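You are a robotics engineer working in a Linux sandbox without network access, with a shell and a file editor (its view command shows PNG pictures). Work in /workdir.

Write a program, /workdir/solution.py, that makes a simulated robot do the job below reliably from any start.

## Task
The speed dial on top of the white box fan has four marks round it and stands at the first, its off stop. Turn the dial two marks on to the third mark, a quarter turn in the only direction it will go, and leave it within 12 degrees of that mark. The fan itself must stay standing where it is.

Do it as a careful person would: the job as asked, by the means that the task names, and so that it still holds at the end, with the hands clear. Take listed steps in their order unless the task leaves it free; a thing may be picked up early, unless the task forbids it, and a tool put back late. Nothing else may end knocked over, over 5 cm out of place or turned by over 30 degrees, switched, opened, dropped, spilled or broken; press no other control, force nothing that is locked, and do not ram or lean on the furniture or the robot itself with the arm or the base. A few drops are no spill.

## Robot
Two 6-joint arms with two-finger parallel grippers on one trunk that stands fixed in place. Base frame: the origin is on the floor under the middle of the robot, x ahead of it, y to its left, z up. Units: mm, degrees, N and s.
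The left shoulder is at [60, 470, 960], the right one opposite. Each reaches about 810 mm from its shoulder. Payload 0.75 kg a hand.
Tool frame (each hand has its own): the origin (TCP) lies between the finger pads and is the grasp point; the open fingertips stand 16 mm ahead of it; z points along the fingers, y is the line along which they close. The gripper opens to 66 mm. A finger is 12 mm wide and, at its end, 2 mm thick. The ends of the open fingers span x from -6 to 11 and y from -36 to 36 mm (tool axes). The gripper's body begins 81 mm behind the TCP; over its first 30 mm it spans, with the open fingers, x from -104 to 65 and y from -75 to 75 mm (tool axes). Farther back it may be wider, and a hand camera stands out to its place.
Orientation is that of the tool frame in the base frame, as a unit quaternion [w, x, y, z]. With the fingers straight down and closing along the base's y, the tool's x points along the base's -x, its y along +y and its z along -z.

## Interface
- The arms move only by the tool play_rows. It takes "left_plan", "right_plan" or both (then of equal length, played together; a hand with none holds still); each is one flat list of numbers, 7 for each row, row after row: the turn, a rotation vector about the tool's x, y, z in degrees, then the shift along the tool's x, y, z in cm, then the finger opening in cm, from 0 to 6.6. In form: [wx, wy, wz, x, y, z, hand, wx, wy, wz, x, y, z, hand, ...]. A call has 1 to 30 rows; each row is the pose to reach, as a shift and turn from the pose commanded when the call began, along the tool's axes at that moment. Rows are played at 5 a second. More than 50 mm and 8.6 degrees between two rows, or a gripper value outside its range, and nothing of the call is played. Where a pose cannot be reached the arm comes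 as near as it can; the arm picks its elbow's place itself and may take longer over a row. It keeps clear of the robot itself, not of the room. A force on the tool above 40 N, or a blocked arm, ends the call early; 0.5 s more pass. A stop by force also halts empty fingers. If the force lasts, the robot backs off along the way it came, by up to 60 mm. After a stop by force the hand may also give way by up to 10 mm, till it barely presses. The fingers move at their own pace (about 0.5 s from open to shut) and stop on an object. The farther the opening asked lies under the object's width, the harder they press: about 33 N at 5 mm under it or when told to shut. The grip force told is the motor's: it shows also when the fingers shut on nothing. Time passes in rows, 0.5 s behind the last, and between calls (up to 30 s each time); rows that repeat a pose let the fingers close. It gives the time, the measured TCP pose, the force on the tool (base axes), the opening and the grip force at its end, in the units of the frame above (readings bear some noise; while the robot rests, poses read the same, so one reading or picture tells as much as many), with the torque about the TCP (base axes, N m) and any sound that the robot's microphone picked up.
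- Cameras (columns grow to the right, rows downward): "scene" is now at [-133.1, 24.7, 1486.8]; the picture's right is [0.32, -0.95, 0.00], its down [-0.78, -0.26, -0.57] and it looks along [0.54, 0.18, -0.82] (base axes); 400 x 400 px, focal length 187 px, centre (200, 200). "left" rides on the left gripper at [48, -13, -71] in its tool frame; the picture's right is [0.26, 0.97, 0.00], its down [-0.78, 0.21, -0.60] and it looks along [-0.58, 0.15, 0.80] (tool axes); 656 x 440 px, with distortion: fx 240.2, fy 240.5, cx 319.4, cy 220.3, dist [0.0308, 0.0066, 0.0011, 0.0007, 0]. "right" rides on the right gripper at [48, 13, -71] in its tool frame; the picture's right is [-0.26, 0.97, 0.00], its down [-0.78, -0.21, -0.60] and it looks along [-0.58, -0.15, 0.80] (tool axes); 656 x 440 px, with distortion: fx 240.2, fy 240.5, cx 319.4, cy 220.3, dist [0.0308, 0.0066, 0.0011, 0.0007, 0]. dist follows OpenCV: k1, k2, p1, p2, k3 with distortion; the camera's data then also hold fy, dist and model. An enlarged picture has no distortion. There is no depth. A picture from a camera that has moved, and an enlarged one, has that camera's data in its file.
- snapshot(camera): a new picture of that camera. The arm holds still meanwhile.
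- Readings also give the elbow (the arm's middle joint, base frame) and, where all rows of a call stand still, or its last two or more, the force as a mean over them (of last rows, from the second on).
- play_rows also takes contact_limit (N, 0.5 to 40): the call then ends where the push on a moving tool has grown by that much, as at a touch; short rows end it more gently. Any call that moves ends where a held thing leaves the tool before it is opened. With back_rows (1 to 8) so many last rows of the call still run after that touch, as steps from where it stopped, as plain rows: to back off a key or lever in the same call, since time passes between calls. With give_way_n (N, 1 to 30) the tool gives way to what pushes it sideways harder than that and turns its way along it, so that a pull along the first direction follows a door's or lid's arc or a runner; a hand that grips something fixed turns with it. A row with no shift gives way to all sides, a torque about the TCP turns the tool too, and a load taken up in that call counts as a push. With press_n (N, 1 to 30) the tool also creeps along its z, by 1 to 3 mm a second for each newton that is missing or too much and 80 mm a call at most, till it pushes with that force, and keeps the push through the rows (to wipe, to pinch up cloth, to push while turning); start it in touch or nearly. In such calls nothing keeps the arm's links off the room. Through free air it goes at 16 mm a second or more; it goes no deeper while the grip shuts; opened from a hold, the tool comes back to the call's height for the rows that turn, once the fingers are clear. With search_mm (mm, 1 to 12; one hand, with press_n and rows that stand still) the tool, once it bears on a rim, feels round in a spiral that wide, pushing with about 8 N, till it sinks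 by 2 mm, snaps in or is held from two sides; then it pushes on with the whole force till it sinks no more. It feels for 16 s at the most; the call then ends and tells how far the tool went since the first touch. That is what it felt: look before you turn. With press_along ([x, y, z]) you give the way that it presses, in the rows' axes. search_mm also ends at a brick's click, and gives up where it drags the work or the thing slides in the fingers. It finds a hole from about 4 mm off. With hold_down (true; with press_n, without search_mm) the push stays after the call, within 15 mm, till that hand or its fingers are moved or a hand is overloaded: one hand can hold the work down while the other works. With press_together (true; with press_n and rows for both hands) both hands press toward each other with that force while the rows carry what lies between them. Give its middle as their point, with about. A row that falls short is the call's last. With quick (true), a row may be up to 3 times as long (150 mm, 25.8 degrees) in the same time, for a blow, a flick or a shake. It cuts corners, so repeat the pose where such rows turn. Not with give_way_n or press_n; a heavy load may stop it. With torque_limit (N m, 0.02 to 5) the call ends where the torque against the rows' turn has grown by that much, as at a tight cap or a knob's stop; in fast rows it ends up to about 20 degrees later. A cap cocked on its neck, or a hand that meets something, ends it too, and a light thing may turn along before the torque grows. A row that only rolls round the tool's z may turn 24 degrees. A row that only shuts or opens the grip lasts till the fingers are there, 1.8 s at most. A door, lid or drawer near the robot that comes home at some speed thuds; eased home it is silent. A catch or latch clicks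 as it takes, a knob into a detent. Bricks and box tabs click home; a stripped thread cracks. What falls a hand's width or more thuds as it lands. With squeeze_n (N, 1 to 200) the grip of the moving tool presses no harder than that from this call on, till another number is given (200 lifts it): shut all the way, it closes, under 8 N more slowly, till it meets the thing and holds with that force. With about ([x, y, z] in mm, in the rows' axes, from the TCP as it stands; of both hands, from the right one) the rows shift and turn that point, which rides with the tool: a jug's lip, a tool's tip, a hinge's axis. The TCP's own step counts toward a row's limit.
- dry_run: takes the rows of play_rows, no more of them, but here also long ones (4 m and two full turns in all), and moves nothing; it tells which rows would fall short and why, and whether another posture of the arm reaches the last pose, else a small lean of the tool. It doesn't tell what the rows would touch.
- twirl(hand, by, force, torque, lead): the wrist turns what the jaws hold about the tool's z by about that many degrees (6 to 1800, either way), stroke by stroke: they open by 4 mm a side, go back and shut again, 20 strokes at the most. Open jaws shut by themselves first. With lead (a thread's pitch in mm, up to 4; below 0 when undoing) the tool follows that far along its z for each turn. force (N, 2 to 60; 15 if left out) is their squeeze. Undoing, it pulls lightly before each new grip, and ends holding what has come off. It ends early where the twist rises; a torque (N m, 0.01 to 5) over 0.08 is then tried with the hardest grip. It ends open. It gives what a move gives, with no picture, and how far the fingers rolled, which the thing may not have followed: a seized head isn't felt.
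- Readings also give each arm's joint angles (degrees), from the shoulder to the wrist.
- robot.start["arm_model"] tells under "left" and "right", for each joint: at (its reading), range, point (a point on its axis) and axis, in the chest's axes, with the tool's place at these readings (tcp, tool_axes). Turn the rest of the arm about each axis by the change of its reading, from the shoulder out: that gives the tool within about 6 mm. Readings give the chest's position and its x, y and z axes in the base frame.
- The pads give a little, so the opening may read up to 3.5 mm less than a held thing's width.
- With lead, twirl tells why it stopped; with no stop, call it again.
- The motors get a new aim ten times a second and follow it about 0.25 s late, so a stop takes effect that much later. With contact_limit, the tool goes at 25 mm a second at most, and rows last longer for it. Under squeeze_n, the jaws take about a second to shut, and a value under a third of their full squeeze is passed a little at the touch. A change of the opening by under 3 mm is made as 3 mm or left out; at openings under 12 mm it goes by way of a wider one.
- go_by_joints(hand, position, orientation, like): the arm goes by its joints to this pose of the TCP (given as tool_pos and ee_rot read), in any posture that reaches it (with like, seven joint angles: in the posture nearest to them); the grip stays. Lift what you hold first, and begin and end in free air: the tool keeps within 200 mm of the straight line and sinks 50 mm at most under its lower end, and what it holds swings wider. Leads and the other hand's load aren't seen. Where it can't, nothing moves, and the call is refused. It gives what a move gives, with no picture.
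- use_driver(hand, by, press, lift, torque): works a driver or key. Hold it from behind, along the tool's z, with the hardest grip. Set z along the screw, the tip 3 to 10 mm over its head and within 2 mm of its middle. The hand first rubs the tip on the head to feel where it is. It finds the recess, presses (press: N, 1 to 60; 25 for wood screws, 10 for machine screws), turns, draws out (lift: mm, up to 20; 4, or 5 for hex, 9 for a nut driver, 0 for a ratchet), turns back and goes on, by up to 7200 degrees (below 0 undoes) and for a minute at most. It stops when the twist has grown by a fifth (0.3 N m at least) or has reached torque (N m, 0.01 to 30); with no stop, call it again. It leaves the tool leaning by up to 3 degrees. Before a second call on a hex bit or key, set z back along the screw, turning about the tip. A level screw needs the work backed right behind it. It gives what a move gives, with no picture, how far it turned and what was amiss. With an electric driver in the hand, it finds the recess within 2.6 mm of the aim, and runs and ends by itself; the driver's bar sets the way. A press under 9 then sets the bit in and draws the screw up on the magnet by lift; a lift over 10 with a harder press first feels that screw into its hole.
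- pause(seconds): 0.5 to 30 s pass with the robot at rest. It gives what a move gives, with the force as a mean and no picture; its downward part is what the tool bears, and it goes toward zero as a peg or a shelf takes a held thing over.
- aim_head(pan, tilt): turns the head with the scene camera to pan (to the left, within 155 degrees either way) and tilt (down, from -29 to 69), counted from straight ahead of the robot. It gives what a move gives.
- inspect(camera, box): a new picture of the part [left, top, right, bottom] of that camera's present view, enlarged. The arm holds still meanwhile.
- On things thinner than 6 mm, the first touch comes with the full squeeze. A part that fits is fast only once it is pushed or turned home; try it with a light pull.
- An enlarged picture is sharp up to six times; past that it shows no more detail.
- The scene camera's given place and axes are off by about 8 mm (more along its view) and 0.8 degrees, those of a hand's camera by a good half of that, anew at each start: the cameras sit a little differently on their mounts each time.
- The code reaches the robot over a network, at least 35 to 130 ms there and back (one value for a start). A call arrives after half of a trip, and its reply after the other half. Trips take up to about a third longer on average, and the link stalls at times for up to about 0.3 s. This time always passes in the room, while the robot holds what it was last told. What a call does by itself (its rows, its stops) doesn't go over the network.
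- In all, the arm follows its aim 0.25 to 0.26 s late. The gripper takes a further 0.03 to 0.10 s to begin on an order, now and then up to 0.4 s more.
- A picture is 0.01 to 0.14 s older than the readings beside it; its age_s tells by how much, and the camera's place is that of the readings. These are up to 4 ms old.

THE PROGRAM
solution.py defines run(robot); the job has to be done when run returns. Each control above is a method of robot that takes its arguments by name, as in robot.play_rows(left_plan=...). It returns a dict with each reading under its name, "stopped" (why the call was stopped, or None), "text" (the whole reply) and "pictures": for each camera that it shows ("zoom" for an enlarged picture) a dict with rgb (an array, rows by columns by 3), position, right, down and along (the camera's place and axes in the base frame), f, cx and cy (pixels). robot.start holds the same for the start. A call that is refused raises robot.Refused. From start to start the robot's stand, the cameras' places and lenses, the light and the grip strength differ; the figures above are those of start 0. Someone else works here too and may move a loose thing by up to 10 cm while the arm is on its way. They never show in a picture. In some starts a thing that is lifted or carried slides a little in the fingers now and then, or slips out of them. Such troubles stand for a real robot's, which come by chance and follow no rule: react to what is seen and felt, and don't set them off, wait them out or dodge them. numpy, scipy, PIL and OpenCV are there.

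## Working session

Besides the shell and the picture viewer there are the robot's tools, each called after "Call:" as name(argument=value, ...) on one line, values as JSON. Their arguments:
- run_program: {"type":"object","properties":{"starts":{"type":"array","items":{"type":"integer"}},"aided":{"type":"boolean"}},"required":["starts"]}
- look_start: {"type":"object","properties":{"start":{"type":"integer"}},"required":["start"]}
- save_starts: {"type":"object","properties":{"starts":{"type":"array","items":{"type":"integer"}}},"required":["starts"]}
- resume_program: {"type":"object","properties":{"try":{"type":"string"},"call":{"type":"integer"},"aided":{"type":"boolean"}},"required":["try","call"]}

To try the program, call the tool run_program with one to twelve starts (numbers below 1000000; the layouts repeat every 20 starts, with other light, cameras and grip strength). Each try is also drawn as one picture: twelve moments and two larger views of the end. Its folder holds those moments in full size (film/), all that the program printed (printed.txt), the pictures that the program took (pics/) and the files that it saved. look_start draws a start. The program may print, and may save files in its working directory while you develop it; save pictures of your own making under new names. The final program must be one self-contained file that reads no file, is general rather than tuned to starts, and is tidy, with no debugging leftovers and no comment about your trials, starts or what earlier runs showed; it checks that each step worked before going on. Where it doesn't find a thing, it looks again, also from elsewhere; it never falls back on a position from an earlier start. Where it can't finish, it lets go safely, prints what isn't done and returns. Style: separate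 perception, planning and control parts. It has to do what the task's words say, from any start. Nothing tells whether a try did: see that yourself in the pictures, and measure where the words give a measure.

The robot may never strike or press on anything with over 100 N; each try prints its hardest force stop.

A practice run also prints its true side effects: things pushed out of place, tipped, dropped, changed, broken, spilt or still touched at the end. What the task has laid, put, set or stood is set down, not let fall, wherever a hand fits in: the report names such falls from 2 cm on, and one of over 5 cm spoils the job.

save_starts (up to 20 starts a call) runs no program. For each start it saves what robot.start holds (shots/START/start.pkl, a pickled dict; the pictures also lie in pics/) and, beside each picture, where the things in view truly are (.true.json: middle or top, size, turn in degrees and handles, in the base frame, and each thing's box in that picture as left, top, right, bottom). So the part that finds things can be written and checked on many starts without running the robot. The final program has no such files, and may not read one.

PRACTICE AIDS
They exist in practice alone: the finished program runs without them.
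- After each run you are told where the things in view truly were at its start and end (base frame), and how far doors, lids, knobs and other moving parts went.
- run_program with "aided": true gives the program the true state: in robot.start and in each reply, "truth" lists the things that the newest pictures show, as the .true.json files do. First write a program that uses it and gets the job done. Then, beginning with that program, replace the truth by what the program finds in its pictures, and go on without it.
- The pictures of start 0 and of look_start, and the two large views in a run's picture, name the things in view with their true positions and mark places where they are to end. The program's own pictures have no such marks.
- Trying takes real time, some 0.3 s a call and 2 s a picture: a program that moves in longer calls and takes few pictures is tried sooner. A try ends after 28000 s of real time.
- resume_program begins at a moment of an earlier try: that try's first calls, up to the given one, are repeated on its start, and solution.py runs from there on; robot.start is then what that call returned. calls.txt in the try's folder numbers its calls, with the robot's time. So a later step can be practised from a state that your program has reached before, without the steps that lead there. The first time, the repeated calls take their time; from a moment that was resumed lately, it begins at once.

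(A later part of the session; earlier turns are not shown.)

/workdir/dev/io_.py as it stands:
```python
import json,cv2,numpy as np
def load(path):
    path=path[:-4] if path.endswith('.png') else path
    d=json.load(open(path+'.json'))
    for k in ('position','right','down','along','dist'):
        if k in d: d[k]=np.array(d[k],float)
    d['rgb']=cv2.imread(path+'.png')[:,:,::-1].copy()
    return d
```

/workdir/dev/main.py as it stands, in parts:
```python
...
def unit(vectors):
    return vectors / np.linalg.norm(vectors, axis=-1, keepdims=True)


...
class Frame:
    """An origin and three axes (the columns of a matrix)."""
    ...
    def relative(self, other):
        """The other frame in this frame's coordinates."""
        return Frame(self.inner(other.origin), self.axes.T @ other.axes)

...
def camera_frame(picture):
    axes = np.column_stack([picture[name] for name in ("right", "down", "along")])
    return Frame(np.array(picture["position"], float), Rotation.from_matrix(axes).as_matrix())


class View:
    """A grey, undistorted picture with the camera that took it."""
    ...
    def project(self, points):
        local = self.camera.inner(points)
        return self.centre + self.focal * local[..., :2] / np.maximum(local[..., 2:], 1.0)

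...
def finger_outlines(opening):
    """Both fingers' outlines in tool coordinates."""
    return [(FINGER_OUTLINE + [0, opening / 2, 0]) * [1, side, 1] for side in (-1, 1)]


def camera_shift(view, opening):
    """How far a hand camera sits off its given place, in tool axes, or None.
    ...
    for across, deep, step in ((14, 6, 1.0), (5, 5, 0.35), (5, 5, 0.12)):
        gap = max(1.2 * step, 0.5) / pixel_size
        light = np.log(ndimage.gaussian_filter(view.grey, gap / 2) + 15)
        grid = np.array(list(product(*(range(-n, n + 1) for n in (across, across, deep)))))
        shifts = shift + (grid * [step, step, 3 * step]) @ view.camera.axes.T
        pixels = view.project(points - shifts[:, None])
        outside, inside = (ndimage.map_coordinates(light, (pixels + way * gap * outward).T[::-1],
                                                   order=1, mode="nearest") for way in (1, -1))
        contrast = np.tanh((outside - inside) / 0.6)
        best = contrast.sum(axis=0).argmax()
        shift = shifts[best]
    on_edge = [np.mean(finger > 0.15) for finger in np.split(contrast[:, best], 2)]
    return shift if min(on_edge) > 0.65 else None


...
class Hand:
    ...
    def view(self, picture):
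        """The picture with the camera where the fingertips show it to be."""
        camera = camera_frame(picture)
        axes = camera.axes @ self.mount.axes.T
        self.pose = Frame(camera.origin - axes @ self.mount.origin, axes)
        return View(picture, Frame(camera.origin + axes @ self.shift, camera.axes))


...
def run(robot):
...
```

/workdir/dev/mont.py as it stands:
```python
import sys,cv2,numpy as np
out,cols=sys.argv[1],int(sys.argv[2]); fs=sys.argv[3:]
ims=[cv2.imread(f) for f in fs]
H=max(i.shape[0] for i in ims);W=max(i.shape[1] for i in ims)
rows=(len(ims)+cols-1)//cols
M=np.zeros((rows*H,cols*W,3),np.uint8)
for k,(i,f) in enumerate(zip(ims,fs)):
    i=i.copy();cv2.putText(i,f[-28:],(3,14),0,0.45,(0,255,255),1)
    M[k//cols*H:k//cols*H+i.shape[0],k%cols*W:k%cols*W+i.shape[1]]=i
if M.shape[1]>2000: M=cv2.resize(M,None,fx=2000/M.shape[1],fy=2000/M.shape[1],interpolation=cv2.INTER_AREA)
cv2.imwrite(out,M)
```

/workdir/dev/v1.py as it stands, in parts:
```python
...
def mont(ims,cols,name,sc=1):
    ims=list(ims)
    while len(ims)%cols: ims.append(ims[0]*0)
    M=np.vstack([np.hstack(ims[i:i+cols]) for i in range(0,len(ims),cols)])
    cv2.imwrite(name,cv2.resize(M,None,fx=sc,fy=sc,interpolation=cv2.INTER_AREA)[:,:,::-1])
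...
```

```bash
cd /workdir; grep -v " l " runs/012_start7/log.txt | sed "s/, (.box fan.*//; s/'stops so far[^']*',\? \?//; s/(the readings are.*//; s/the force on the tool passed its limit//" | cut -c1-260 | sed -n 2,52p; python - <<'E'
import glob,subprocess
z=sorted(glob.glob('runs/012_start7/pics/*zoom.png')); print(z)
subprocess.run(['python','dev/mont.py','/tmp/m.png','3',*z[1:13]])
from PIL import Image
im=Image.open('/tmp/m.png'); im.resize((im.width*2//3,im.height*2//3),Image.LANCZOS).save('/tmp/m.png')
E
```

```text
    aim_head []
    inspect [('fan speed', [515.0, 16.0, 848.0], 0.0)]
10.2 r 15 [-10.7, -25.3, -48.9, -131.4, 272.6, 102.6, 66.0] {} P [461.6, -29.7, 1001.1] F [-3.5, -3.7, 2.4] Tz -0.01 w 65.9 J [47.6, 31.2, 0.0, 59.9, 0.1, 62.2, -2.0] []
    snapshot [('fan speed', [515.0, 16.0, 848.0], 0.0)]
12.8 r 9 [3.3, 0.5, -5.3, -16.1, -11.3, 61.8, 66.0] {} P [497.2, -5.5, 952.4] F [-19.7, -23.0, -4.7] Tz -0.08 w 65.9 J [47.8, 43.4, 0.0, 47.7, -3.7, 62.7, -5.2] []
16.0 r 13 [0.0, 0.0, 0.0, 19.2, 4.6, 39.3, 66.0] {} P [498.7, -2.7, 913.3] F [2.5, 2.6, 5.9] Tz -0.03 w 65.9 J [47.7, 44.9, 0.0, 52.7, -3.7, 55.8, -5.4] []
    inspect [('fan speed', [515.0, 16.0, 848.0], 0.0)
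18.6 r 8 [0.2, 0.3, 27.9, -15.0, -6.1, -25.9, 66.0] {} P [500.3, -3.3, 937.6] F [-20.5, -22.7, -6.2] Tz 0.05 w 65.9 J [47.7, 45.0, 0.0, 47.4, -3.6, 61.6, 22.0] []
21.8 r 13 [0.0, 0.0, 0.0, 19.2, -4.8, 39.3, 66.0] {} P [501.7, -2.4, 900.2] F [4.9, 5.5, 6.2] Tz -0.04 w 65.9 J [47.6, 46.1, 0.0, 52.7, -3.7, 54.6, 22.6] []
    inspect [('fan speed', [515.0, 16.0, 848.0], 0.0)
24.3 r 8 [-0.2, -3.4, -28.3, -20.8, 7.3, -31.1, 66.0] {} P [502.7, -0.0, 906.7] F [-4.5, -4.2, -8.2] Tz 0.0 w 65.9 J [47.7, 46.2, 0.0, 51.5, -4.0, 55.4, -5.3] []
27.6 r 13 [0.0, 0.0, 0.0, 21.5, 5.2, 38.0, 66.0] {} P [505.3, 1.3, 888.8] F [5.7, 7.6, 4.6] Tz 0.0 w 65.9 J [47.8, 46.0, 0.0, 56.1, -4.8, 48.7, -4.7] []
    inspect [('fan speed', [515.0, 16.0, 848.0], 0.0)
29.2 r 3 [0.0, 0.0, 0.0, 0.0, 0.0, 0.0, 24.0] {} P [505.0, 0.9, 887.1] F [8.2, 9.4, 4.1] Tz -0.01 w 24.0 J [47.8, 46.1, 0.0, 56.4, -5.0, 48.3, -4.7] []
31.1 r 6 [-0.4, -0.7, 1.0, -27.9, -1.5, -15.3, 24.0] {} P [513.8, 13.8, 915.5] F [-21.9, -25.3, -4.0] Tz 0.01 w 24.0 J [47.8, 48.9, 0.0, 45.7, -4.0, 55.8, -4.7] []
34.5 r 14 [0.0, 0.0, 0.0, 21.6, 4.8, 38.0, 24.0] {} P [515.1, 16.4, 877.3] F [5.3, 4.9, 6.6] Tz -0.04 w 24.0 J [47.8, 50.6, 0.0, 50.2, -4.1, 48.7, -4.2] []
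    inspect [('fan speed', [515.0, 16.0, 848.0], 0.0)
36.4 r 6 [0.2, 0.8, -0.0, -18.0, -2.7, -33.1, 24.0] {} P [510.5, 13.7, 890.9] F [-9.8, -12.1, -6.9] Tz 0.03 w 24.0 J [48.1, 50.7, 0.0, 46.4, -4.3, 55.0, -4.2] []
39.6 r 13 [0.0, 0.0, 0.0, 21.6, 4.8, 38.0, 24.0] {} P [513.2, 16.5, 871.0] F [4.5, 4.8, 6.4] Tz -0.02 w 24.0 J [48.1, 51.0, 0.0, 50.2, -4.7, 48.9, -3.7] []
    inspect [('fan speed', [515.0, 16.0, 848.0], 0.0)
41.4 r 5 [-0.1, 0.0, 0.2, -21.7, -4.7, -15.9, 24.0] {} P [518.3, 23.4, 888.9] F [-23.6, -25.3, -2.8] Tz 0.0 w 24.0 J [48.1, 53.7, 0.0, 41.5, -4.1, 55.6, -4.2] []
44.6 r 13 [0.0, 0.0, 0.0, 21.6, 4.8, 38.0, 24.0] {} P [520.9, 27.3, 857.8] F [7.6, 9.1, 8.3] Tz -0.01 w 24.3 J [48.1, 55.3, 0.0, 44.7, -4.2, 49.3, -3.9] []
    inspect [('fan speed', [515.0, 16.0, 848.0], 0.8)
46.6 r 6 [0.2, 0.8, 0.1, -17.5, -6.4, -34.1, 24.0] {} P [518.2, 20.8, 871.6] F [-14.2, -15.5, -4.3] Tz 0.02 w 24.0 J [48.1, 55.5, 0.0, 40.6, -4.4, 56.5, -4.0] []
49.9 r 13 [0.0, 0.0, 0.0, 21.6, 4.8, 38.0, 24.0] {} P [523.7, 24.8, 861.3] F [6.1, 6.6, 15.2] Tz 0.05 w 23.7 J [47.9, 55.3, 0.0, 44.0, -4.7, 50.2, -3.6] []
    inspect [('fan speed', [515.0, 16.0, 848.0], 10.3)
51.8 r 6 [-0.3, 0.6, -0.1, -15.8, -3.0, -31.1, 24.0] {} P [518.4, 19.2, 866.5] F [-18.2, -19.7, -3.1] Tz 0.02 w 24.0 J [47.9, 55.6, 0.0, 41.4, -4.4, 56.0, -3.9] []
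55.0 r 13 [0.0, 0.0, 0.0, 21.6, 4.8, 38.0, 24.0] {} P [525.0, 23.4, 861.4] F [14.5, 13.4, 19.4] Tz 0.07 w 23.4 J [47.8, 55.0, 0.0, 44.9, -4.7, 49.3, -3.5] []
    inspect [('fan speed', [515.0, 17.0, 848.0], 30.8)
57.0 r 6 [-0.4, 1.0, -0.2, -16.9, -1.2, -30.7, 24.0] {} P [516.7, 19.3, 865.6] F [-23.2, -25.8, -2.0] Tz 0.0 w 24.0 J [47.9, 55.7, 0.0, 41.2, -3.7, 56.3, -4.4] []
60.2 r 13 [0.0, 0.0, 0.0, 21.6, 4.8, 38.0, 24.0] {} P [524.3, 25.0, 861.0] F [6.9, 5.9, 22.6] Tz 0.04 w 24.0 J [47.7, 55.3, 0.0, 44.1, -4.0, 49.8, -4.0] ['heard: click']
    inspect [('fan speed', [515.0, 17.0, 848.0], 45.1)
62.2 r 6 [0.1, 0.8, -0.2, -16.3, -2.5, -31.0, 24.0] {} P [517.4, 19.4, 861.4] F [-21.4, -26.0, -0.1] Tz -0.08 w 24.0 J [48.0, 56.4, 0.0, 40.6, -4.0, 56.5, -4.3] []
65.4 r 13 [0.0, 0.0, 0.0, 21.6, 4.8, 38.0, 24.0] {} P [523.7, 27.0, 862.2] F [12.1, 11.5, 28.1] Tz 0.03 w 25.0 J [47.9, 55.5, 0.0, 43.7, -4.1, 49.9, -3.7] []
    inspect [('fan speed', [520.0, 23.0, 850.0], 35.6)
69.4 r 9 [0.0, 0.0, 0.0, -28.0, -5.7, -47.0, 24.0] {} P [516.4, 18.8, 865.8] F [-22.1, -26.6, -2.4] Tz -0.02 w 24.3 J [48.0, 56.7, 0.0, 39.0, -4.0, 58.6, -4.4] []
73.2 r 9 [0.0, 0.0, 0.0, -23.5, -5.6, -49.4, 24.0] {} P [514.2, 20.0, 909.4] F [-14.5, -16.0, -5.6] Tz -0.03 w 24.0 J [48.2, 57.3, 0.0, 29.2, -3.7, 68.7, -5.1] []
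74.6 r 3 [0.0, 0.0, 0.0, 0.0, 0.0, 0.0, 66.0] {} P [515.3, 21.1, 920.3] F [-4.8, -7.7, 1.5] Tz 0.02 w 65.6 J [48.2, 57.5, 0.0, 26.9, -3.7, 70.1, -5.2] []
75.8 r 19 [6.1, 26.0, 52.8, 259.0, -67.0, -313.2, 66.0] {} P [509.0, 13.0, 908.3] F [-22.8, -25.9, -4.8] Tz -0.05 w 65.6 J [48.2, 54.7, 0.0, 34.1, -3.9, 67.5, -4.3] ['stopped in row 4 (right hand):  at 40 N 
80.2 r 19 [5.5, 24.3, 52.3, 253.5, -70.5, -312.2, 66.0] {} P [333.6, -296.6, 1094.2] F [12.9, 9.1, 8.1] Tz 0.01 w 65.6 J [32.2, -6.1, 0.0, 90.5, 0.3, 96.2, 31.7] []
    aim_head [('fan speed', [515.0, 17.0, 848.0], 31.7)]
    inspect [('fan speed', [515.0, 17.0, 848.0], 31.7)]
85.2 r 15 [-10.6, -25.7, -48.5, -133.5, 270.3, 98.5, 66.0] {} P [463.2, -32.2, 999.9] F [-16.0, -18.6, -4.9] Tz -0.02 w 65.6 J [47.4, 31.3, 0.0, 60.0, 0.0, 62.4, -1.8] []
    snapshot [('fan speed', [515.0, 17.0, 848.0], 31.7)]
88.2 r 11 [3.3, -3.7, -6.0, -20.7, -8.6, 80.6, 66.0] {} P [506.3, 4.2, 936.5] F [-18.3, -20.6, -1.8] Tz -0.03 w 65.6 J [47.7, 44.1, 0.0, 50.7, -3.7, 55.1, -5.8] []
91.4 r 13 [0.0, 0.0, 0.0, 21.8, 5.0, 37.9, 66.0] {} P [509.0, 7.7, 900.0] F [5.1, 5.4, 5.4] Tz -0.02 w 65.6 J [47.7, 46.0, 0.0, 54.5, -4.1, 48.4, -5.5] []
    inspect [('fan speed', [515.0, 17.0, 848.0], 31.7)
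94.0 r 8 [0.1, 0.8, 29.1, -13.5, -5.8, -23.9, 66.0] {} P [507.4, 5.4, 912.0] F [-10.2, -10.5, -3.0] Tz 0.07 w 65.6 J [47.7, 46.2, 0.0, 51.2, -3.9, 53.4, 22.8] []
97.2 r 13 [0.0, 0.0, 0.0, 21.6, -6.1, 37.9, 66.0] {} P [509.7, 7.0, 883.9] F [4.7, 4.4, 5.6] Tz -0.01 w 65.6 J [47.6, 47.3, 0.0, 55.0, -4.0, 47.2, 23.6] []
    inspect [('fan speed', [515.0, 17.0, 848.0], 31.7)
100.9 r 14 [-0.0, 0.1, -56.5, -22.0, 4.5, -47.9, 66.0] {} P [503.8, -0.9, 901.0] F [-1.3, -0.2, -8.8] Tz 0.01 w 65.6 J [47.5, 46.2, 0.0, 52.8, -3.7, 53.8, -33.4] []
['runs/012_start7/pics/005_zoom.png', 'runs/012_start7/pics/011_zoom.png', 'runs/012_start7/pics/015_zoom.png', 'runs/012_start7/pics/019_zoom.png', 'runs/012_start7/pics/024_zoom.png', 'runs/012_start7/pics/028_zoom.png', 'runs/012_start7/pics/032_zoom.png', 'runs/012_start7/pics/036_zoom.png', 'runs/012_start7/pics/040_zoom.png', 'runs/012_start7/pics/044_zoom.png', 'runs/012_start7/pics/048_zoom.png', 'runs/012_start7/pics/060_zoom.png', 'runs/012_start7/pics/066_zoom.png', 'runs/012_start7/pics/070_zoom.png', 'runs/012_start7/pics/074_zoom.png', 'runs/012_start7/pics/081_zoom.png', 'runs/012_start7/pics/087_zoom.png', 'runs/012_start7/pics/091_zoom.png', 'runs/012_start7/pics/095_zoom.png', 'runs/012_start7/pics/100_zoom.png', 'runs/012_start7/pics/103_zoom.png', 'runs/012_start7/pics/107_zoom.png', 'runs/012_start7/pics/110_zoom.png', 'runs/012_start7/pics/114_zoom.png', 'runs/012_start7/pics/117_zoom.png', 'runs/012_start7/pics/120_zoom.png']
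```

View /tmp/m.png

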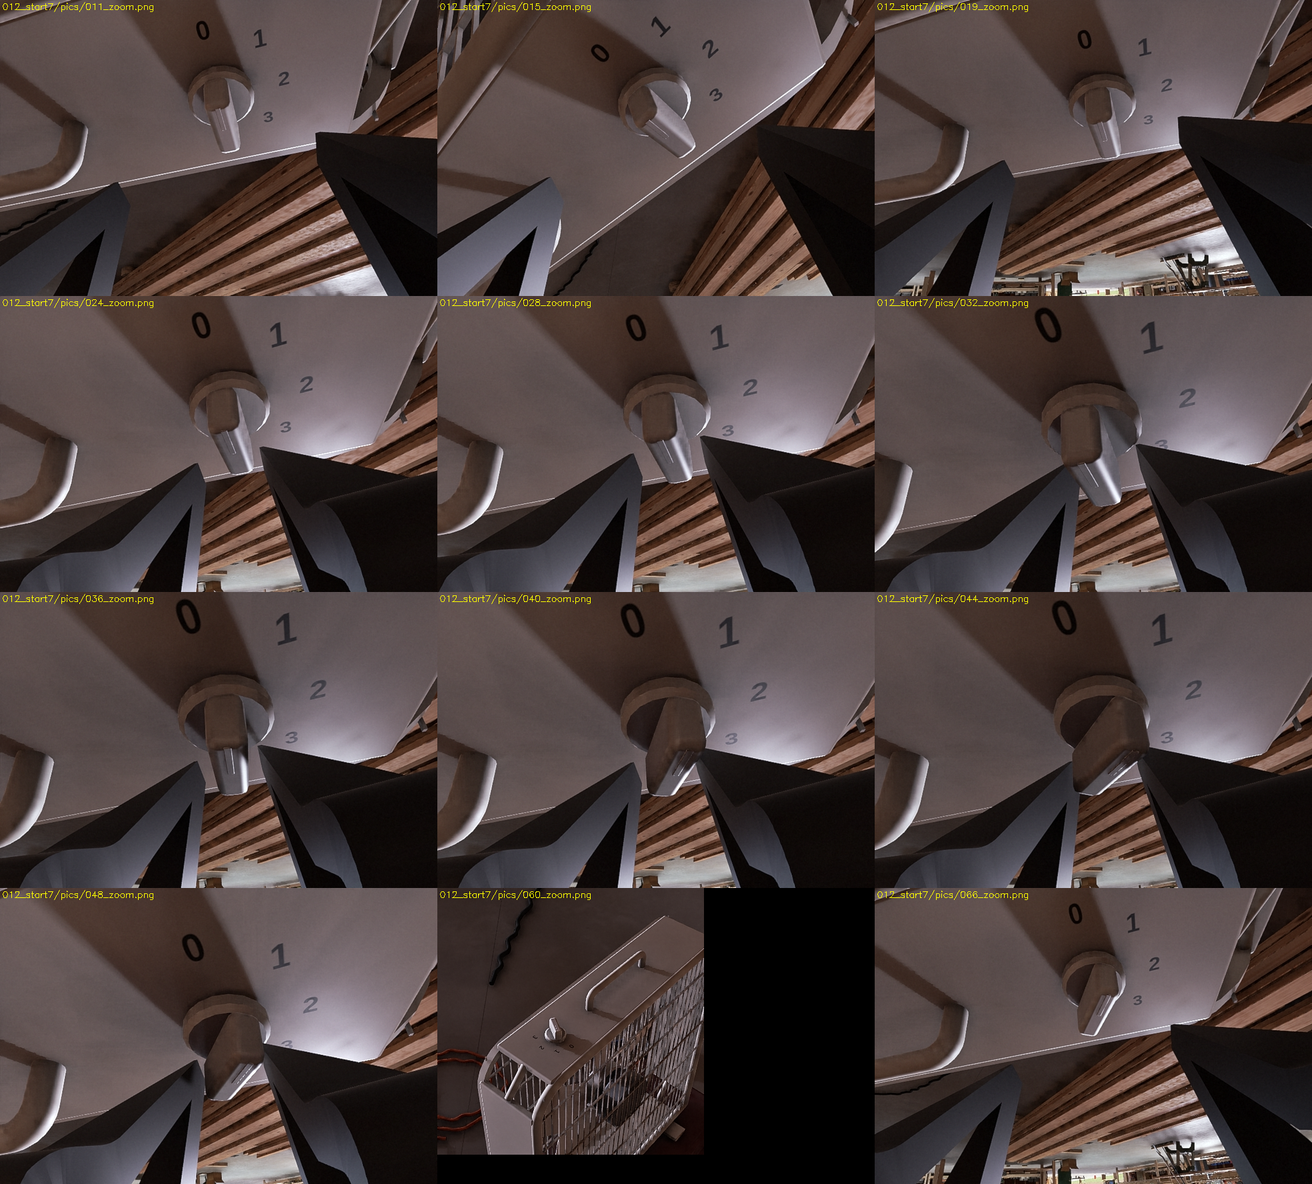

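```bash
cd /workdir; cat > dev/test6.py <<'E'
import sys, glob, pickle, json, numpy as np, cv2
sys.path[:0]=['/workdir/dev']
import importlib
S=importlib.import_module(sys.argv[1])
from io_ import load
np.set_printoptions(precision=1,suppress=True)
def mount(side):
    st=pickle.load(open('/workdir/shots/7/start.pkl','rb'))
    w,x,y,z=st[side+'_ee_rot']
    return S.Frame(np.array(st[side+'_tool_pos']),S.Rotation.from_quat([x,y,z,w]).as_matrix()).relative(S.camera_frame(st['pictures'][side]))
side=sys.argv[2]; m=mount(side); tiles=[]
for f in sys.argv[3:]:
    f,op=(f.split(':')+['66'])[:2]; op=float(op)
    p=load(f); v=S.View(p,m); sh=S.camera_shift(v,op); print(f,op,sh)
    im=p['rgb'][:,:,::-1].copy(); im=np.clip(im*1.6,0,255).astype('uint8')
    for o in S.finger_outlines(op):
        cv2.polylines(im,[(v.project(o-(0 if sh is None else sh))*8).astype(np.int32)],False,(0,0,255) if sh is None else (0,255,0),1,cv2.LINE_AA,3)
    tiles.append(cv2.resize(im,(656,440)))
while len(tiles)%3: tiles.append(0*tiles[0])
cv2.imwrite('/tmp/m.png',np.vstack([np.hstack(tiles[i:i+3]) for i in range(0,len(tiles),3)]))
E
P=runs/012_start7/pics; python dev/test6.py main right $P/011_zoom.png $P/015_zoom.png $P/019_zoom.png $P/024_zoom.png:24 $P/028_zoom.png:24 $P/066_zoom.png $P/070_zoom.png $P/074_zoom.png $P/081_zoom.png
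```

```text
runs/012_start7/pics/011_zoom.png 66.0 [-5.6  2.3 11.4]
runs/012_start7/pics/015_zoom.png 66.0 [-7.3 -0.8 19.9]
runs/012_start7/pics/019_zoom.png 66.0 None
runs/012_start7/pics/024_zoom.png 24.0 None
runs/012_start7/pics/028_zoom.png 24.0 None
runs/012_start7/pics/066_zoom.png 66.0 None
runs/012_start7/pics/070_zoom.png 66.0 None
runs/012_start7/pics/074_zoom.png 66.0 [-0.6 -0.  -0.4]
runs/012_start7/pics/081_zoom.png 66.0 None
```

View /tmp/m.png

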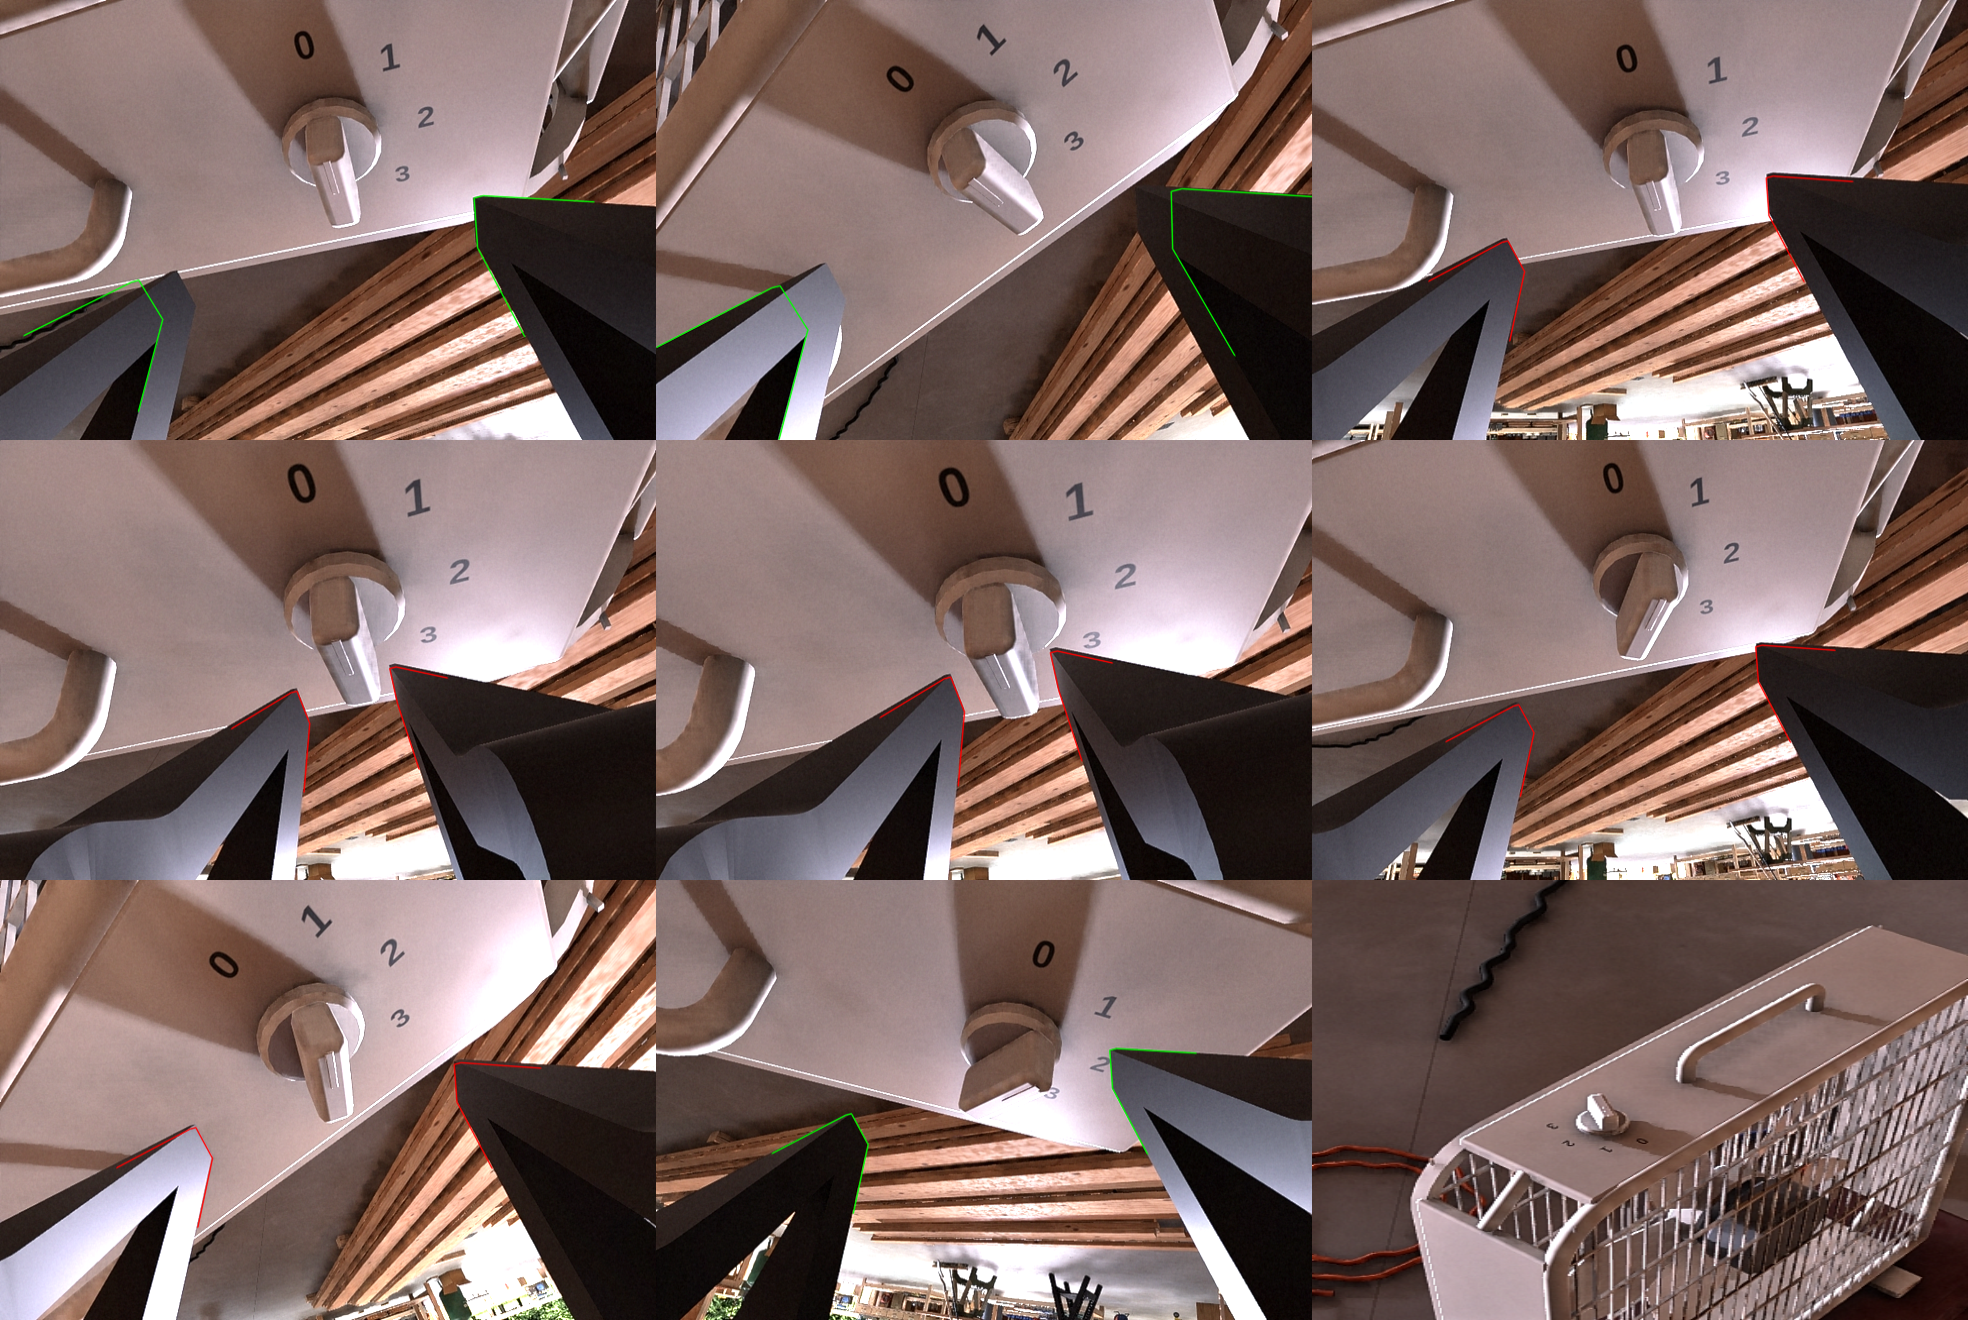

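```bash
cd /workdir; cat > dev/mkset.py <<'E'
import glob, re, pickle, json, numpy as np
items=[]
for log in sorted(glob.glob('/workdir/runs/*/log.txt')):
    d=log[:-8]; start=int(d.split('start')[1]); zs=sorted(glob.glob(d+'/pics/*zoom.png'))
    side=w=None; meta=[]
    for l in open(log):
        g=re.match(r'([\d.]+) ([lr]) .* P (\[.*?\]) .* w ([\d.]+) ',l)
        if g: side,w,z=g.group(2),float(g.group(4)),eval(g.group(3))[2]
        elif 'inspect' in l: meta.append((side,w,z))
    if len(meta)!=len(zs): print('skip',d,len(meta),len(zs)); continue
    for f,(side,w,z) in zip(zs,meta):
        j=json.load(open(f[:-4]+'.json'))
        if j['position'][2]>1300 or z>1000: continue
        items.append(dict(f=f,start=start,side={'l':'left','r':'right'}[side],w=w,z=z))
pickle.dump(items,open('/workdir/dev/set.pkl','wb')); print(len(items))
E
python dev/mkset.py; cat > dev/test7.py <<'E'
import sys, pickle, importlib, numpy as np, collections
from multiprocessing import Pool
sys.path[:0]=['/workdir/dev']
from io_ import load
S=importlib.import_module(sys.argv[1])
np.set_printoptions(precision=1,suppress=True,linewidth=200)
st=pickle.load(open('/workdir/shots/7/start.pkl','rb'))
def mount(side):
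    w,x,y,z=st[side+'_ee_rot']
    return S.Frame(np.array(st[side+'_tool_pos']),S.Rotation.from_quat([x,y,z,w]).as_matrix()).relative(S.camera_frame(st['pictures'][side]))
def job(it):
    return S.camera_shift(S.View(load(it['f']),mount(it['side'])),it['w'])
if __name__=='__main__':
    items=pickle.load(open('/workdir/dev/set.pkl','rb'))
    with Pool() as p: res=p.map(job,items)
    pickle.dump(res,open(f'/workdir/dev/res_{sys.argv[1]}.pkl','wb'))
    g=collections.defaultdict(list)
    for it,r in zip(items,res): g[it['side'],it['start']].append((it,r))
    tot=collections.Counter()
    for k in sorted(g):
        ok=np.array([r for it,r in g[k] if r is not None]).reshape(-1,3)
        med=np.median(ok,axis=0) if len(ok) else np.zeros(3)
        out=[]
        for wide in (True,False):
            rs=[r for it,r in g[k] if (it['w']>50)==wide]
            e=[np.linalg.norm(r-med) for r in rs if r is not None]
            out.append(f"n{len(rs)} none{len(rs)-len(e)} bad{sum(x>3 for x in e)} max{max(e,default=0):.1f}")
            tot[k[0],wide,'n']+=len(rs); tot[k[0],wide,'none']+=len(rs)-len(e); tot[k[0],wide,'bad']+=sum(x>3 for x in e)
        if len(sys.argv)>2: print(k,med,out)
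    for side in ('left','right'):
        for wide in (True,False): print(side,'wide' if wide else 'narrow',[ (x,tot[side,wide,x]) for x in ('n','none','bad')])
E
nproc; time python dev/test7.py main v
```

```text
307
2
('left', 0) [-3.3 -2.3 -1.1] ['n6 none0 bad0 max0.1', 'n5 none0 bad0 max0.6']
('left', 2) [ 2.2 -5.6 -3.9] ['n5 none0 bad0 max0.4', 'n3 none0 bad0 max2.0']
('left', 3) [ 0.9  4.4 -3.1] ['n8 none2 bad0 max0.3', 'n17 none0 bad0 max1.1']
('left', 5) [-2.4 -0.5 -1.7] ['n8 none1 bad0 max0.4', 'n12 none4 bad0 max1.6']
('left', 7) [-0.5  1.9  0.4] ['n4 none1 bad0 max1.1', 'n7 none2 bad0 max0.7']
('left', 8) [-2.2  4.   0. ] ['n4 none0 bad0 max0.4', 'n6 none1 bad0 max0.6']
('left', 9) [ 1.4  3.6 -3. ] ['n4 none0 bad0 max0.8', 'n9 none0 bad0 max1.5']
('left', 11) [ 3.9 -3.1 -0.6] ['n4 none0 bad0 max0.8', 'n6 none1 bad0 max0.1']
('left', 13) [ 2.6 -1.1  2.5] ['n9 none0 bad0 max0.4', 'n8 none0 bad0 max0.4']
('left', 14) [-8.1  0.3  6.2] ['n3 none0 bad0 max0.4', 'n2 none0 bad0 max0.2']
('left', 15) [2.1 0.6 4.2] ['n8 none0 bad0 max0.4', 'n20 none0 bad0 max1.2']
('left', 16) [ 7.8  2.  -1.4] ['n3 none0 bad0 max0.0', 'n3 none0 bad0 max0.3']
('left', 17) [-6.4 -1.3  3.1] ['n3 none0 bad0 max0.4', 'n2 none0 bad0 max0.7']
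('left', 18) [-1.3 -2.3  0.4] ['n6 none0 bad0 max0.4', 'n4 none0 bad0 max0.4']
('left', 19) [1.7 2.  2.4] ['n4 none0 bad0 max0.4', 'n3 none0 bad0 max0.4']
('left', 22) [ 3.   2.9 -2.6] ['n11 none0 bad0 max0.4', 'n16 none0 bad0 max0.9']
('left', 25) [ 1.7 -5.4 -2.4] ['n6 none0 bad0 max0.4', 'n5 none0 bad0 max2.9']
('right', 1) [ 2.1  1.6 -1.9] ['n3 none1 bad0 max0.1', 'n3 none0 bad0 max0.4']
('right', 4) [ 4.8 -3.1  0.2] ['n9 none2 bad0 max0.2', 'n23 none0 bad0 max2.3']
('right', 7) [-7.3 -0.8 19.9] ['n9 none6 bad1 max20.7', 'n14 none14 bad0 max0.0']
('right', 10) [ 5.2 -6.9 -7.9] ['n3 none0 bad0 max0.8', 'n3 none0 bad0 max1.5']
('right', 13) [ 2.1 -1.8 -3.5] ['n3 none0 bad0 max0.1', 'n3 none0 bad0 max0.9']
('right', 16) [ 0.8 -3.4  0.8] ['n3 none0 bad0 max0.4', 'n2 none0 bad0 max1.3']
('right', 18) [ 4.5 -0.5  3.5] ['n3 none1 bad0 max0.1', 'n2 none1 bad0 max0.2']
left wide [('n', 96), ('none', 4), ('bad', np.int64(0))]
left narrow [('n', 128), ('none', 8), ('bad', np.int64(0))]
right wide [('n', 33), ('none', 10), ('bad', np.int64(1))]
right narrow [('n', 50), ('none', 15), ('bad', np.int64(0))]
real	0m24.790s
user	0m46.483s
sys	0m1.908s
```

```bash
cd /workdir; python - <<'E'
s=open('dev/main.py').read()
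old='''        contrast = np.tanh((outside - inside) / 0.6)
'''
V={'va':'''        contrast = np.tanh(np.abs(outside - inside) / 0.4)
''','vb':'''        contrast = np.tanh(np.abs(outside - inside) / 0.2)
''','vc':'''        contrast = np.tanh(np.abs(outside - inside) / 0.12)
'''}
for k,new in V.items():
    t=s.replace(old,new).replace("finger > 0.15","finger > {}".format({'va':0.2,'vb':0.4,'vc':0.6}[k])).replace("min(on_edge) > 0.65","min(on_edge) > 0.7")
    open(f'dev/{k}.py','w').write(t)
E
for v in va vb vc; do echo $v; python dev/test7.py $v v | grep -v "none0 bad0.*none0 bad0"; done
```

```text
va
('left', 3) [ 0.9  4.4 -3.1] ['n8 none2 bad0 max0.7', 'n17 none0 bad2 max10.2']
('left', 5) [-2.4 -0.5 -1.8] ['n8 none0 bad0 max0.7', 'n12 none2 bad0 max1.5']
('left', 7) [-0.8  1.9  1. ] ['n4 none0 bad0 max0.6', 'n7 none1 bad0 max1.6']
('right', 7) [-0.9 -0.   0.4] ['n9 none3 bad3 max20.5', 'n14 none0 bad2 max8.3']
('right', 18) [ 4.4 -0.5  4.1] ['n3 none1 bad0 max0.3', 'n2 none0 bad0 max2.1']
left wide [('n', 96), ('none', 2), ('bad', np.int64(0))]
left narrow [('n', 128), ('none', 3), ('bad', np.int64(2))]
right wide [('n', 33), ('none', 4), ('bad', np.int64(3))]
right narrow [('n', 50), ('none', 0), ('bad', np.int64(2))]
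vb
('left', 3) [ 1.1  4.4 -3.7] ['n8 none2 bad0 max0.7', 'n17 none0 bad1 max11.2']
('left', 5) [-2.4 -0.5 -2.1] ['n8 none0 bad0 max0.9', 'n12 none4 bad0 max2.5']
('left', 7) [-0.6  1.9  0.4] ['n4 none0 bad0 max1.2', 'n7 none1 bad0 max2.1']
('left', 9) [ 1.6  3.5 -3.3] ['n4 none0 bad0 max1.0', 'n9 none0 bad1 max3.5']
('right', 1) [ 2.   1.6 -2.1] ['n3 none0 bad0 max0.7', 'n3 none0 bad1 max3.7']
('right', 7) [-1.  -0.1  0.5] ['n9 none2 bad1 max13.4', 'n14 none0 bad2 max11.1']
('right', 13) [ 1.8 -1.8 -3.1] ['n3 none0 bad0 max1.2', 'n3 none0 bad1 max4.0']
('right', 18) [ 4.4 -0.5  4.1] ['n3 none1 bad0 max0.2', 'n2 none0 bad0 max2.4']
left wide [('n', 96), ('none', 2), ('bad', np.int64(0))]
left narrow [('n', 128), ('none', 5), ('bad', np.int64(2))]
right wide [('n', 33), ('none', 3), ('bad', np.int64(1))]
right narrow [('n', 50), ('none', 0), ('bad', np.int64(4))]
vc
('left', 3) [ 1.   4.4 -3.4] ['n8 none2 bad0 max0.8', 'n17 none0 bad4 max9.5']
('left', 5) [-2.4 -0.5 -1.9] ['n8 none0 bad0 max1.1', 'n12 none1 bad4 max5.4']
('left', 7) [-0.6  1.9  0.3] ['n4 none0 bad0 max0.9', 'n7 none1 bad1 max3.1']
('left', 8) [-2.2  4.1  0. ] ['n4 none0 bad0 max0.5', 'n6 none0 bad2 max3.0']
('left', 9) [ 1.6  3.5 -3.7] ['n4 none0 bad0 max0.6', 'n9 none0 bad1 max4.5']
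('left', 11) [ 3.9 -3.2 -0.7] ['n4 none0 bad0 max1.0', 'n6 none0 bad3 max3.3']
('right', 4) [ 4.9 -3.  -0.6] ['n9 none0 bad0 max1.8', 'n23 none0 bad1 max3.7']
('right', 7) [-1.  -0.1  0.6] ['n9 none2 bad0 max0.4', 'n14 none0 bad4 max11.5']
('right', 10) [ 5.1 -6.9 -8.1] ['n3 none0 bad0 max1.6', 'n3 none0 bad1 max3.5']
('right', 13) [ 2.1 -1.7 -2.9] ['n3 none0 bad0 max1.4', 'n3 none0 bad1 max4.3']
('right', 18) [ 4.3 -0.6  4.2] ['n3 none1 bad0 max0.5', 'n2 none0 bad0 max2.2']
left wide [('n', 96), ('none', 2), ('bad', np.int64(0))]
left narrow [('n', 128), ('none', 2), ('bad', np.int64(15))]
right wide [('n', 33), ('none', 3), ('bad', np.int64(0))]
right narrow [('n', 50), ('none', 0), ('bad', np.int64(7))]
```

```bash
cd /workdir; cat > dev/test8.py <<'E'
import sys, pickle, numpy as np, collections
from itertools import product
from scipy import ndimage
from multiprocessing import Pool
sys.path[:0]=['/workdir/dev']; sys.argv=['x','main']
from test7 import S, mount, load
from main import finger_outlines, unit
items=pickle.load(open('/workdir/dev/set.pkl','rb')); res=pickle.load(open('/workdir/dev/res_vb.pkl','rb'))
g=collections.defaultdict(list)
for it,r in zip(items,res):
    if r is not None: g[it['side'],it['start']].append(r)
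truth={k:np.median(v,axis=0) for k,v in g.items()}
items=[it for it in items if it['w']>50]
def shift(view, opening, scale, bright, even):
    points, outward, seg = [], [], []
    for side, outline in zip((1, -1), finger_outlines(opening)):
        for start, end in zip(outline, outline[1:]):
            along = unit(view.project(end) - view.project(start))
            count = 8 if even else round(np.linalg.norm(end - start) / 1.5)
            points += list(np.linspace(start, end, count + 2)[1:-1])
            outward += [side * np.array([along[1], -along[0]])] * count
    points, outward = np.array(points), np.array(outward)
    pixel_size = view.pixel_size(points.mean(axis=0))
    shift = np.zeros(3)
    for across, deep, step in ((14, 6, 1.0), (5, 5, 0.35), (5, 5, 0.12)):
        gap = max(1.2 * step, 0.5) / pixel_size
        light = np.log(ndimage.gaussian_filter(view.grey, gap / 2) + 15)
        grid = np.array(list(product(*(range(-n, n + 1) for n in (across, across, deep)))))
        shifts = shift + (grid * [step, step, 3 * step]) @ view.camera.axes.T
        pixels = view.project(points - shifts[:, None])
        outside, inside = (ndimage.map_coordinates(light, (pixels + way * gap * outward).T[::-1], order=1, mode="nearest") for way in (1, -1))
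        c = np.tanh((outside - inside) / scale)
        contrast = np.maximum(c, -bright * c)
        best = contrast.sum(axis=0).argmax()
        shift = shifts[best]
    d=np.abs(outside-inside)[:,best]
    return shift, min(np.mean(f>0.08) for f in np.split(d,2))
VS=[(.6,-1,0),(.6,0,0),(.3,0,0),(.3,.5,0),(.2,.5,0),(.2,1,0),(.15,.7,0),(.6,-1,1),(.3,.5,1),(.2,1,1),(.2,.7,1),(.15,.7,1)]
def job(it):
    v=S.View(load(it['f']),mount(it['side']))
    return [(lambda s,q:(np.linalg.norm(s-truth[it['side'],it['start']]),q))(*shift(v,it['w'],*p)) for p in VS]
if __name__=='__main__':
    np.set_printoptions(precision=2,suppress=True,linewidth=200)
    with Pool() as p: R=np.array(p.map(job,items))
    for i,v in enumerate(VS):
        e,q=R[:,i].T; bad=e>2.5
        print(v,'bad',bad.sum(),'q bad',np.sort(q[bad]),'q good low',np.sort(q[~bad])[:12],'err95 %.2f'%np.percentile(e[~bad],95))
    print([items[k]['f'][14:] for k in np.nonzero((R[:,:,0]>2.5).sum(1)>6)[0]])
E
python dev/test8.py
```

```text
(0.6, -1, 0) bad 10 q bad [0.3  0.32 0.38 0.43 0.43 0.46 0.46 0.65 0.78 0.78] q good low [0.51 0.57 0.59 0.7  0.73 0.76 0.78 0.81 0.84 0.84 0.86 0.86] err95 0.86
(0.6, 0, 0) bad 10 q bad [0.3  0.3  0.35 0.38 0.46 0.59 0.59 0.68 0.76 0.78] q good low [0.57 0.59 0.73 0.73 0.73 0.78 0.78 0.81 0.81 0.84 0.86 0.86] err95 0.86
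(0.3, 0, 0) bad 9 q bad [0.3  0.35 0.43 0.49 0.49 0.59 0.59 0.73 0.76] q good low [0.49 0.59 0.62 0.7  0.73 0.76 0.78 0.81 0.81 0.81 0.86 0.86] err95 0.88
(0.3, 0.5, 0) bad 8 q bad [0.3  0.35 0.46 0.49 0.59 0.62 0.73 0.76] q good low [0.49 0.57 0.62 0.7  0.73 0.76 0.76 0.81 0.81 0.81 0.84 0.86] err95 0.88
(0.2, 0.5, 0) bad 8 q bad [0.46 0.49 0.49 0.68 0.73 0.76 0.78 0.78] q good low [0.57 0.59 0.62 0.7  0.73 0.76 0.78 0.81 0.81 0.84 0.86 0.86] err95 1.19
(0.2, 1, 0) bad 3 q bad [0.49 0.49 0.76] q good low [0.57 0.59 0.62 0.7  0.73 0.76 0.78 0.81 0.81 0.81 0.84 0.86] err95 1.19
(0.15, 0.7, 0) bad 5 q bad [0.41 0.46 0.49 0.73 0.76] q good low [0.57 0.59 0.62 0.7  0.73 0.76 0.81 0.81 0.81 0.81 0.84 0.86] err95 1.31
(0.6, -1, 1) bad 10 q bad [0.19 0.31 0.34 0.34 0.38 0.5  0.5  0.53 0.53 0.72] q good low [0.66 0.72 0.72 0.75 0.81 0.81 0.84 0.88 0.88 0.88 0.88 0.88] err95 0.87
(0.3, 0.5, 1) bad 5 q bad [0.41 0.44 0.53 0.53 0.53] q good low [0.72 0.75 0.78 0.78 0.81 0.84 0.84 0.84 0.88 0.88 0.88 0.88] err95 0.93
(0.2, 1, 1) bad 2 q bad [0.53 0.53] q good low [0.75 0.75 0.78 0.78 0.78 0.84 0.84 0.84 0.88 0.88 0.88 0.88] err95 1.11
(0.2, 0.7, 1) bad 3 q bad [0.53 0.53 0.53] q good low [0.75 0.75 0.78 0.78 0.81 0.84 0.84 0.84 0.88 0.88 0.88 0.88] err95 1.14
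(0.15, 0.7, 1) bad 3 q bad [0.53 0.53 0.53] q good low [0.72 0.75 0.78 0.78 0.81 0.84 0.84 0.84 0.88 0.88 0.88 0.88] err95 1.24
['012_start7/pics/011_zoom.png', '012_start7/pics/015_zoom.png', '012_start7/pics/066_zoom.png', '012_start7/pics/070_zoom.png', '012_start7/pics/091_zoom.png']
```

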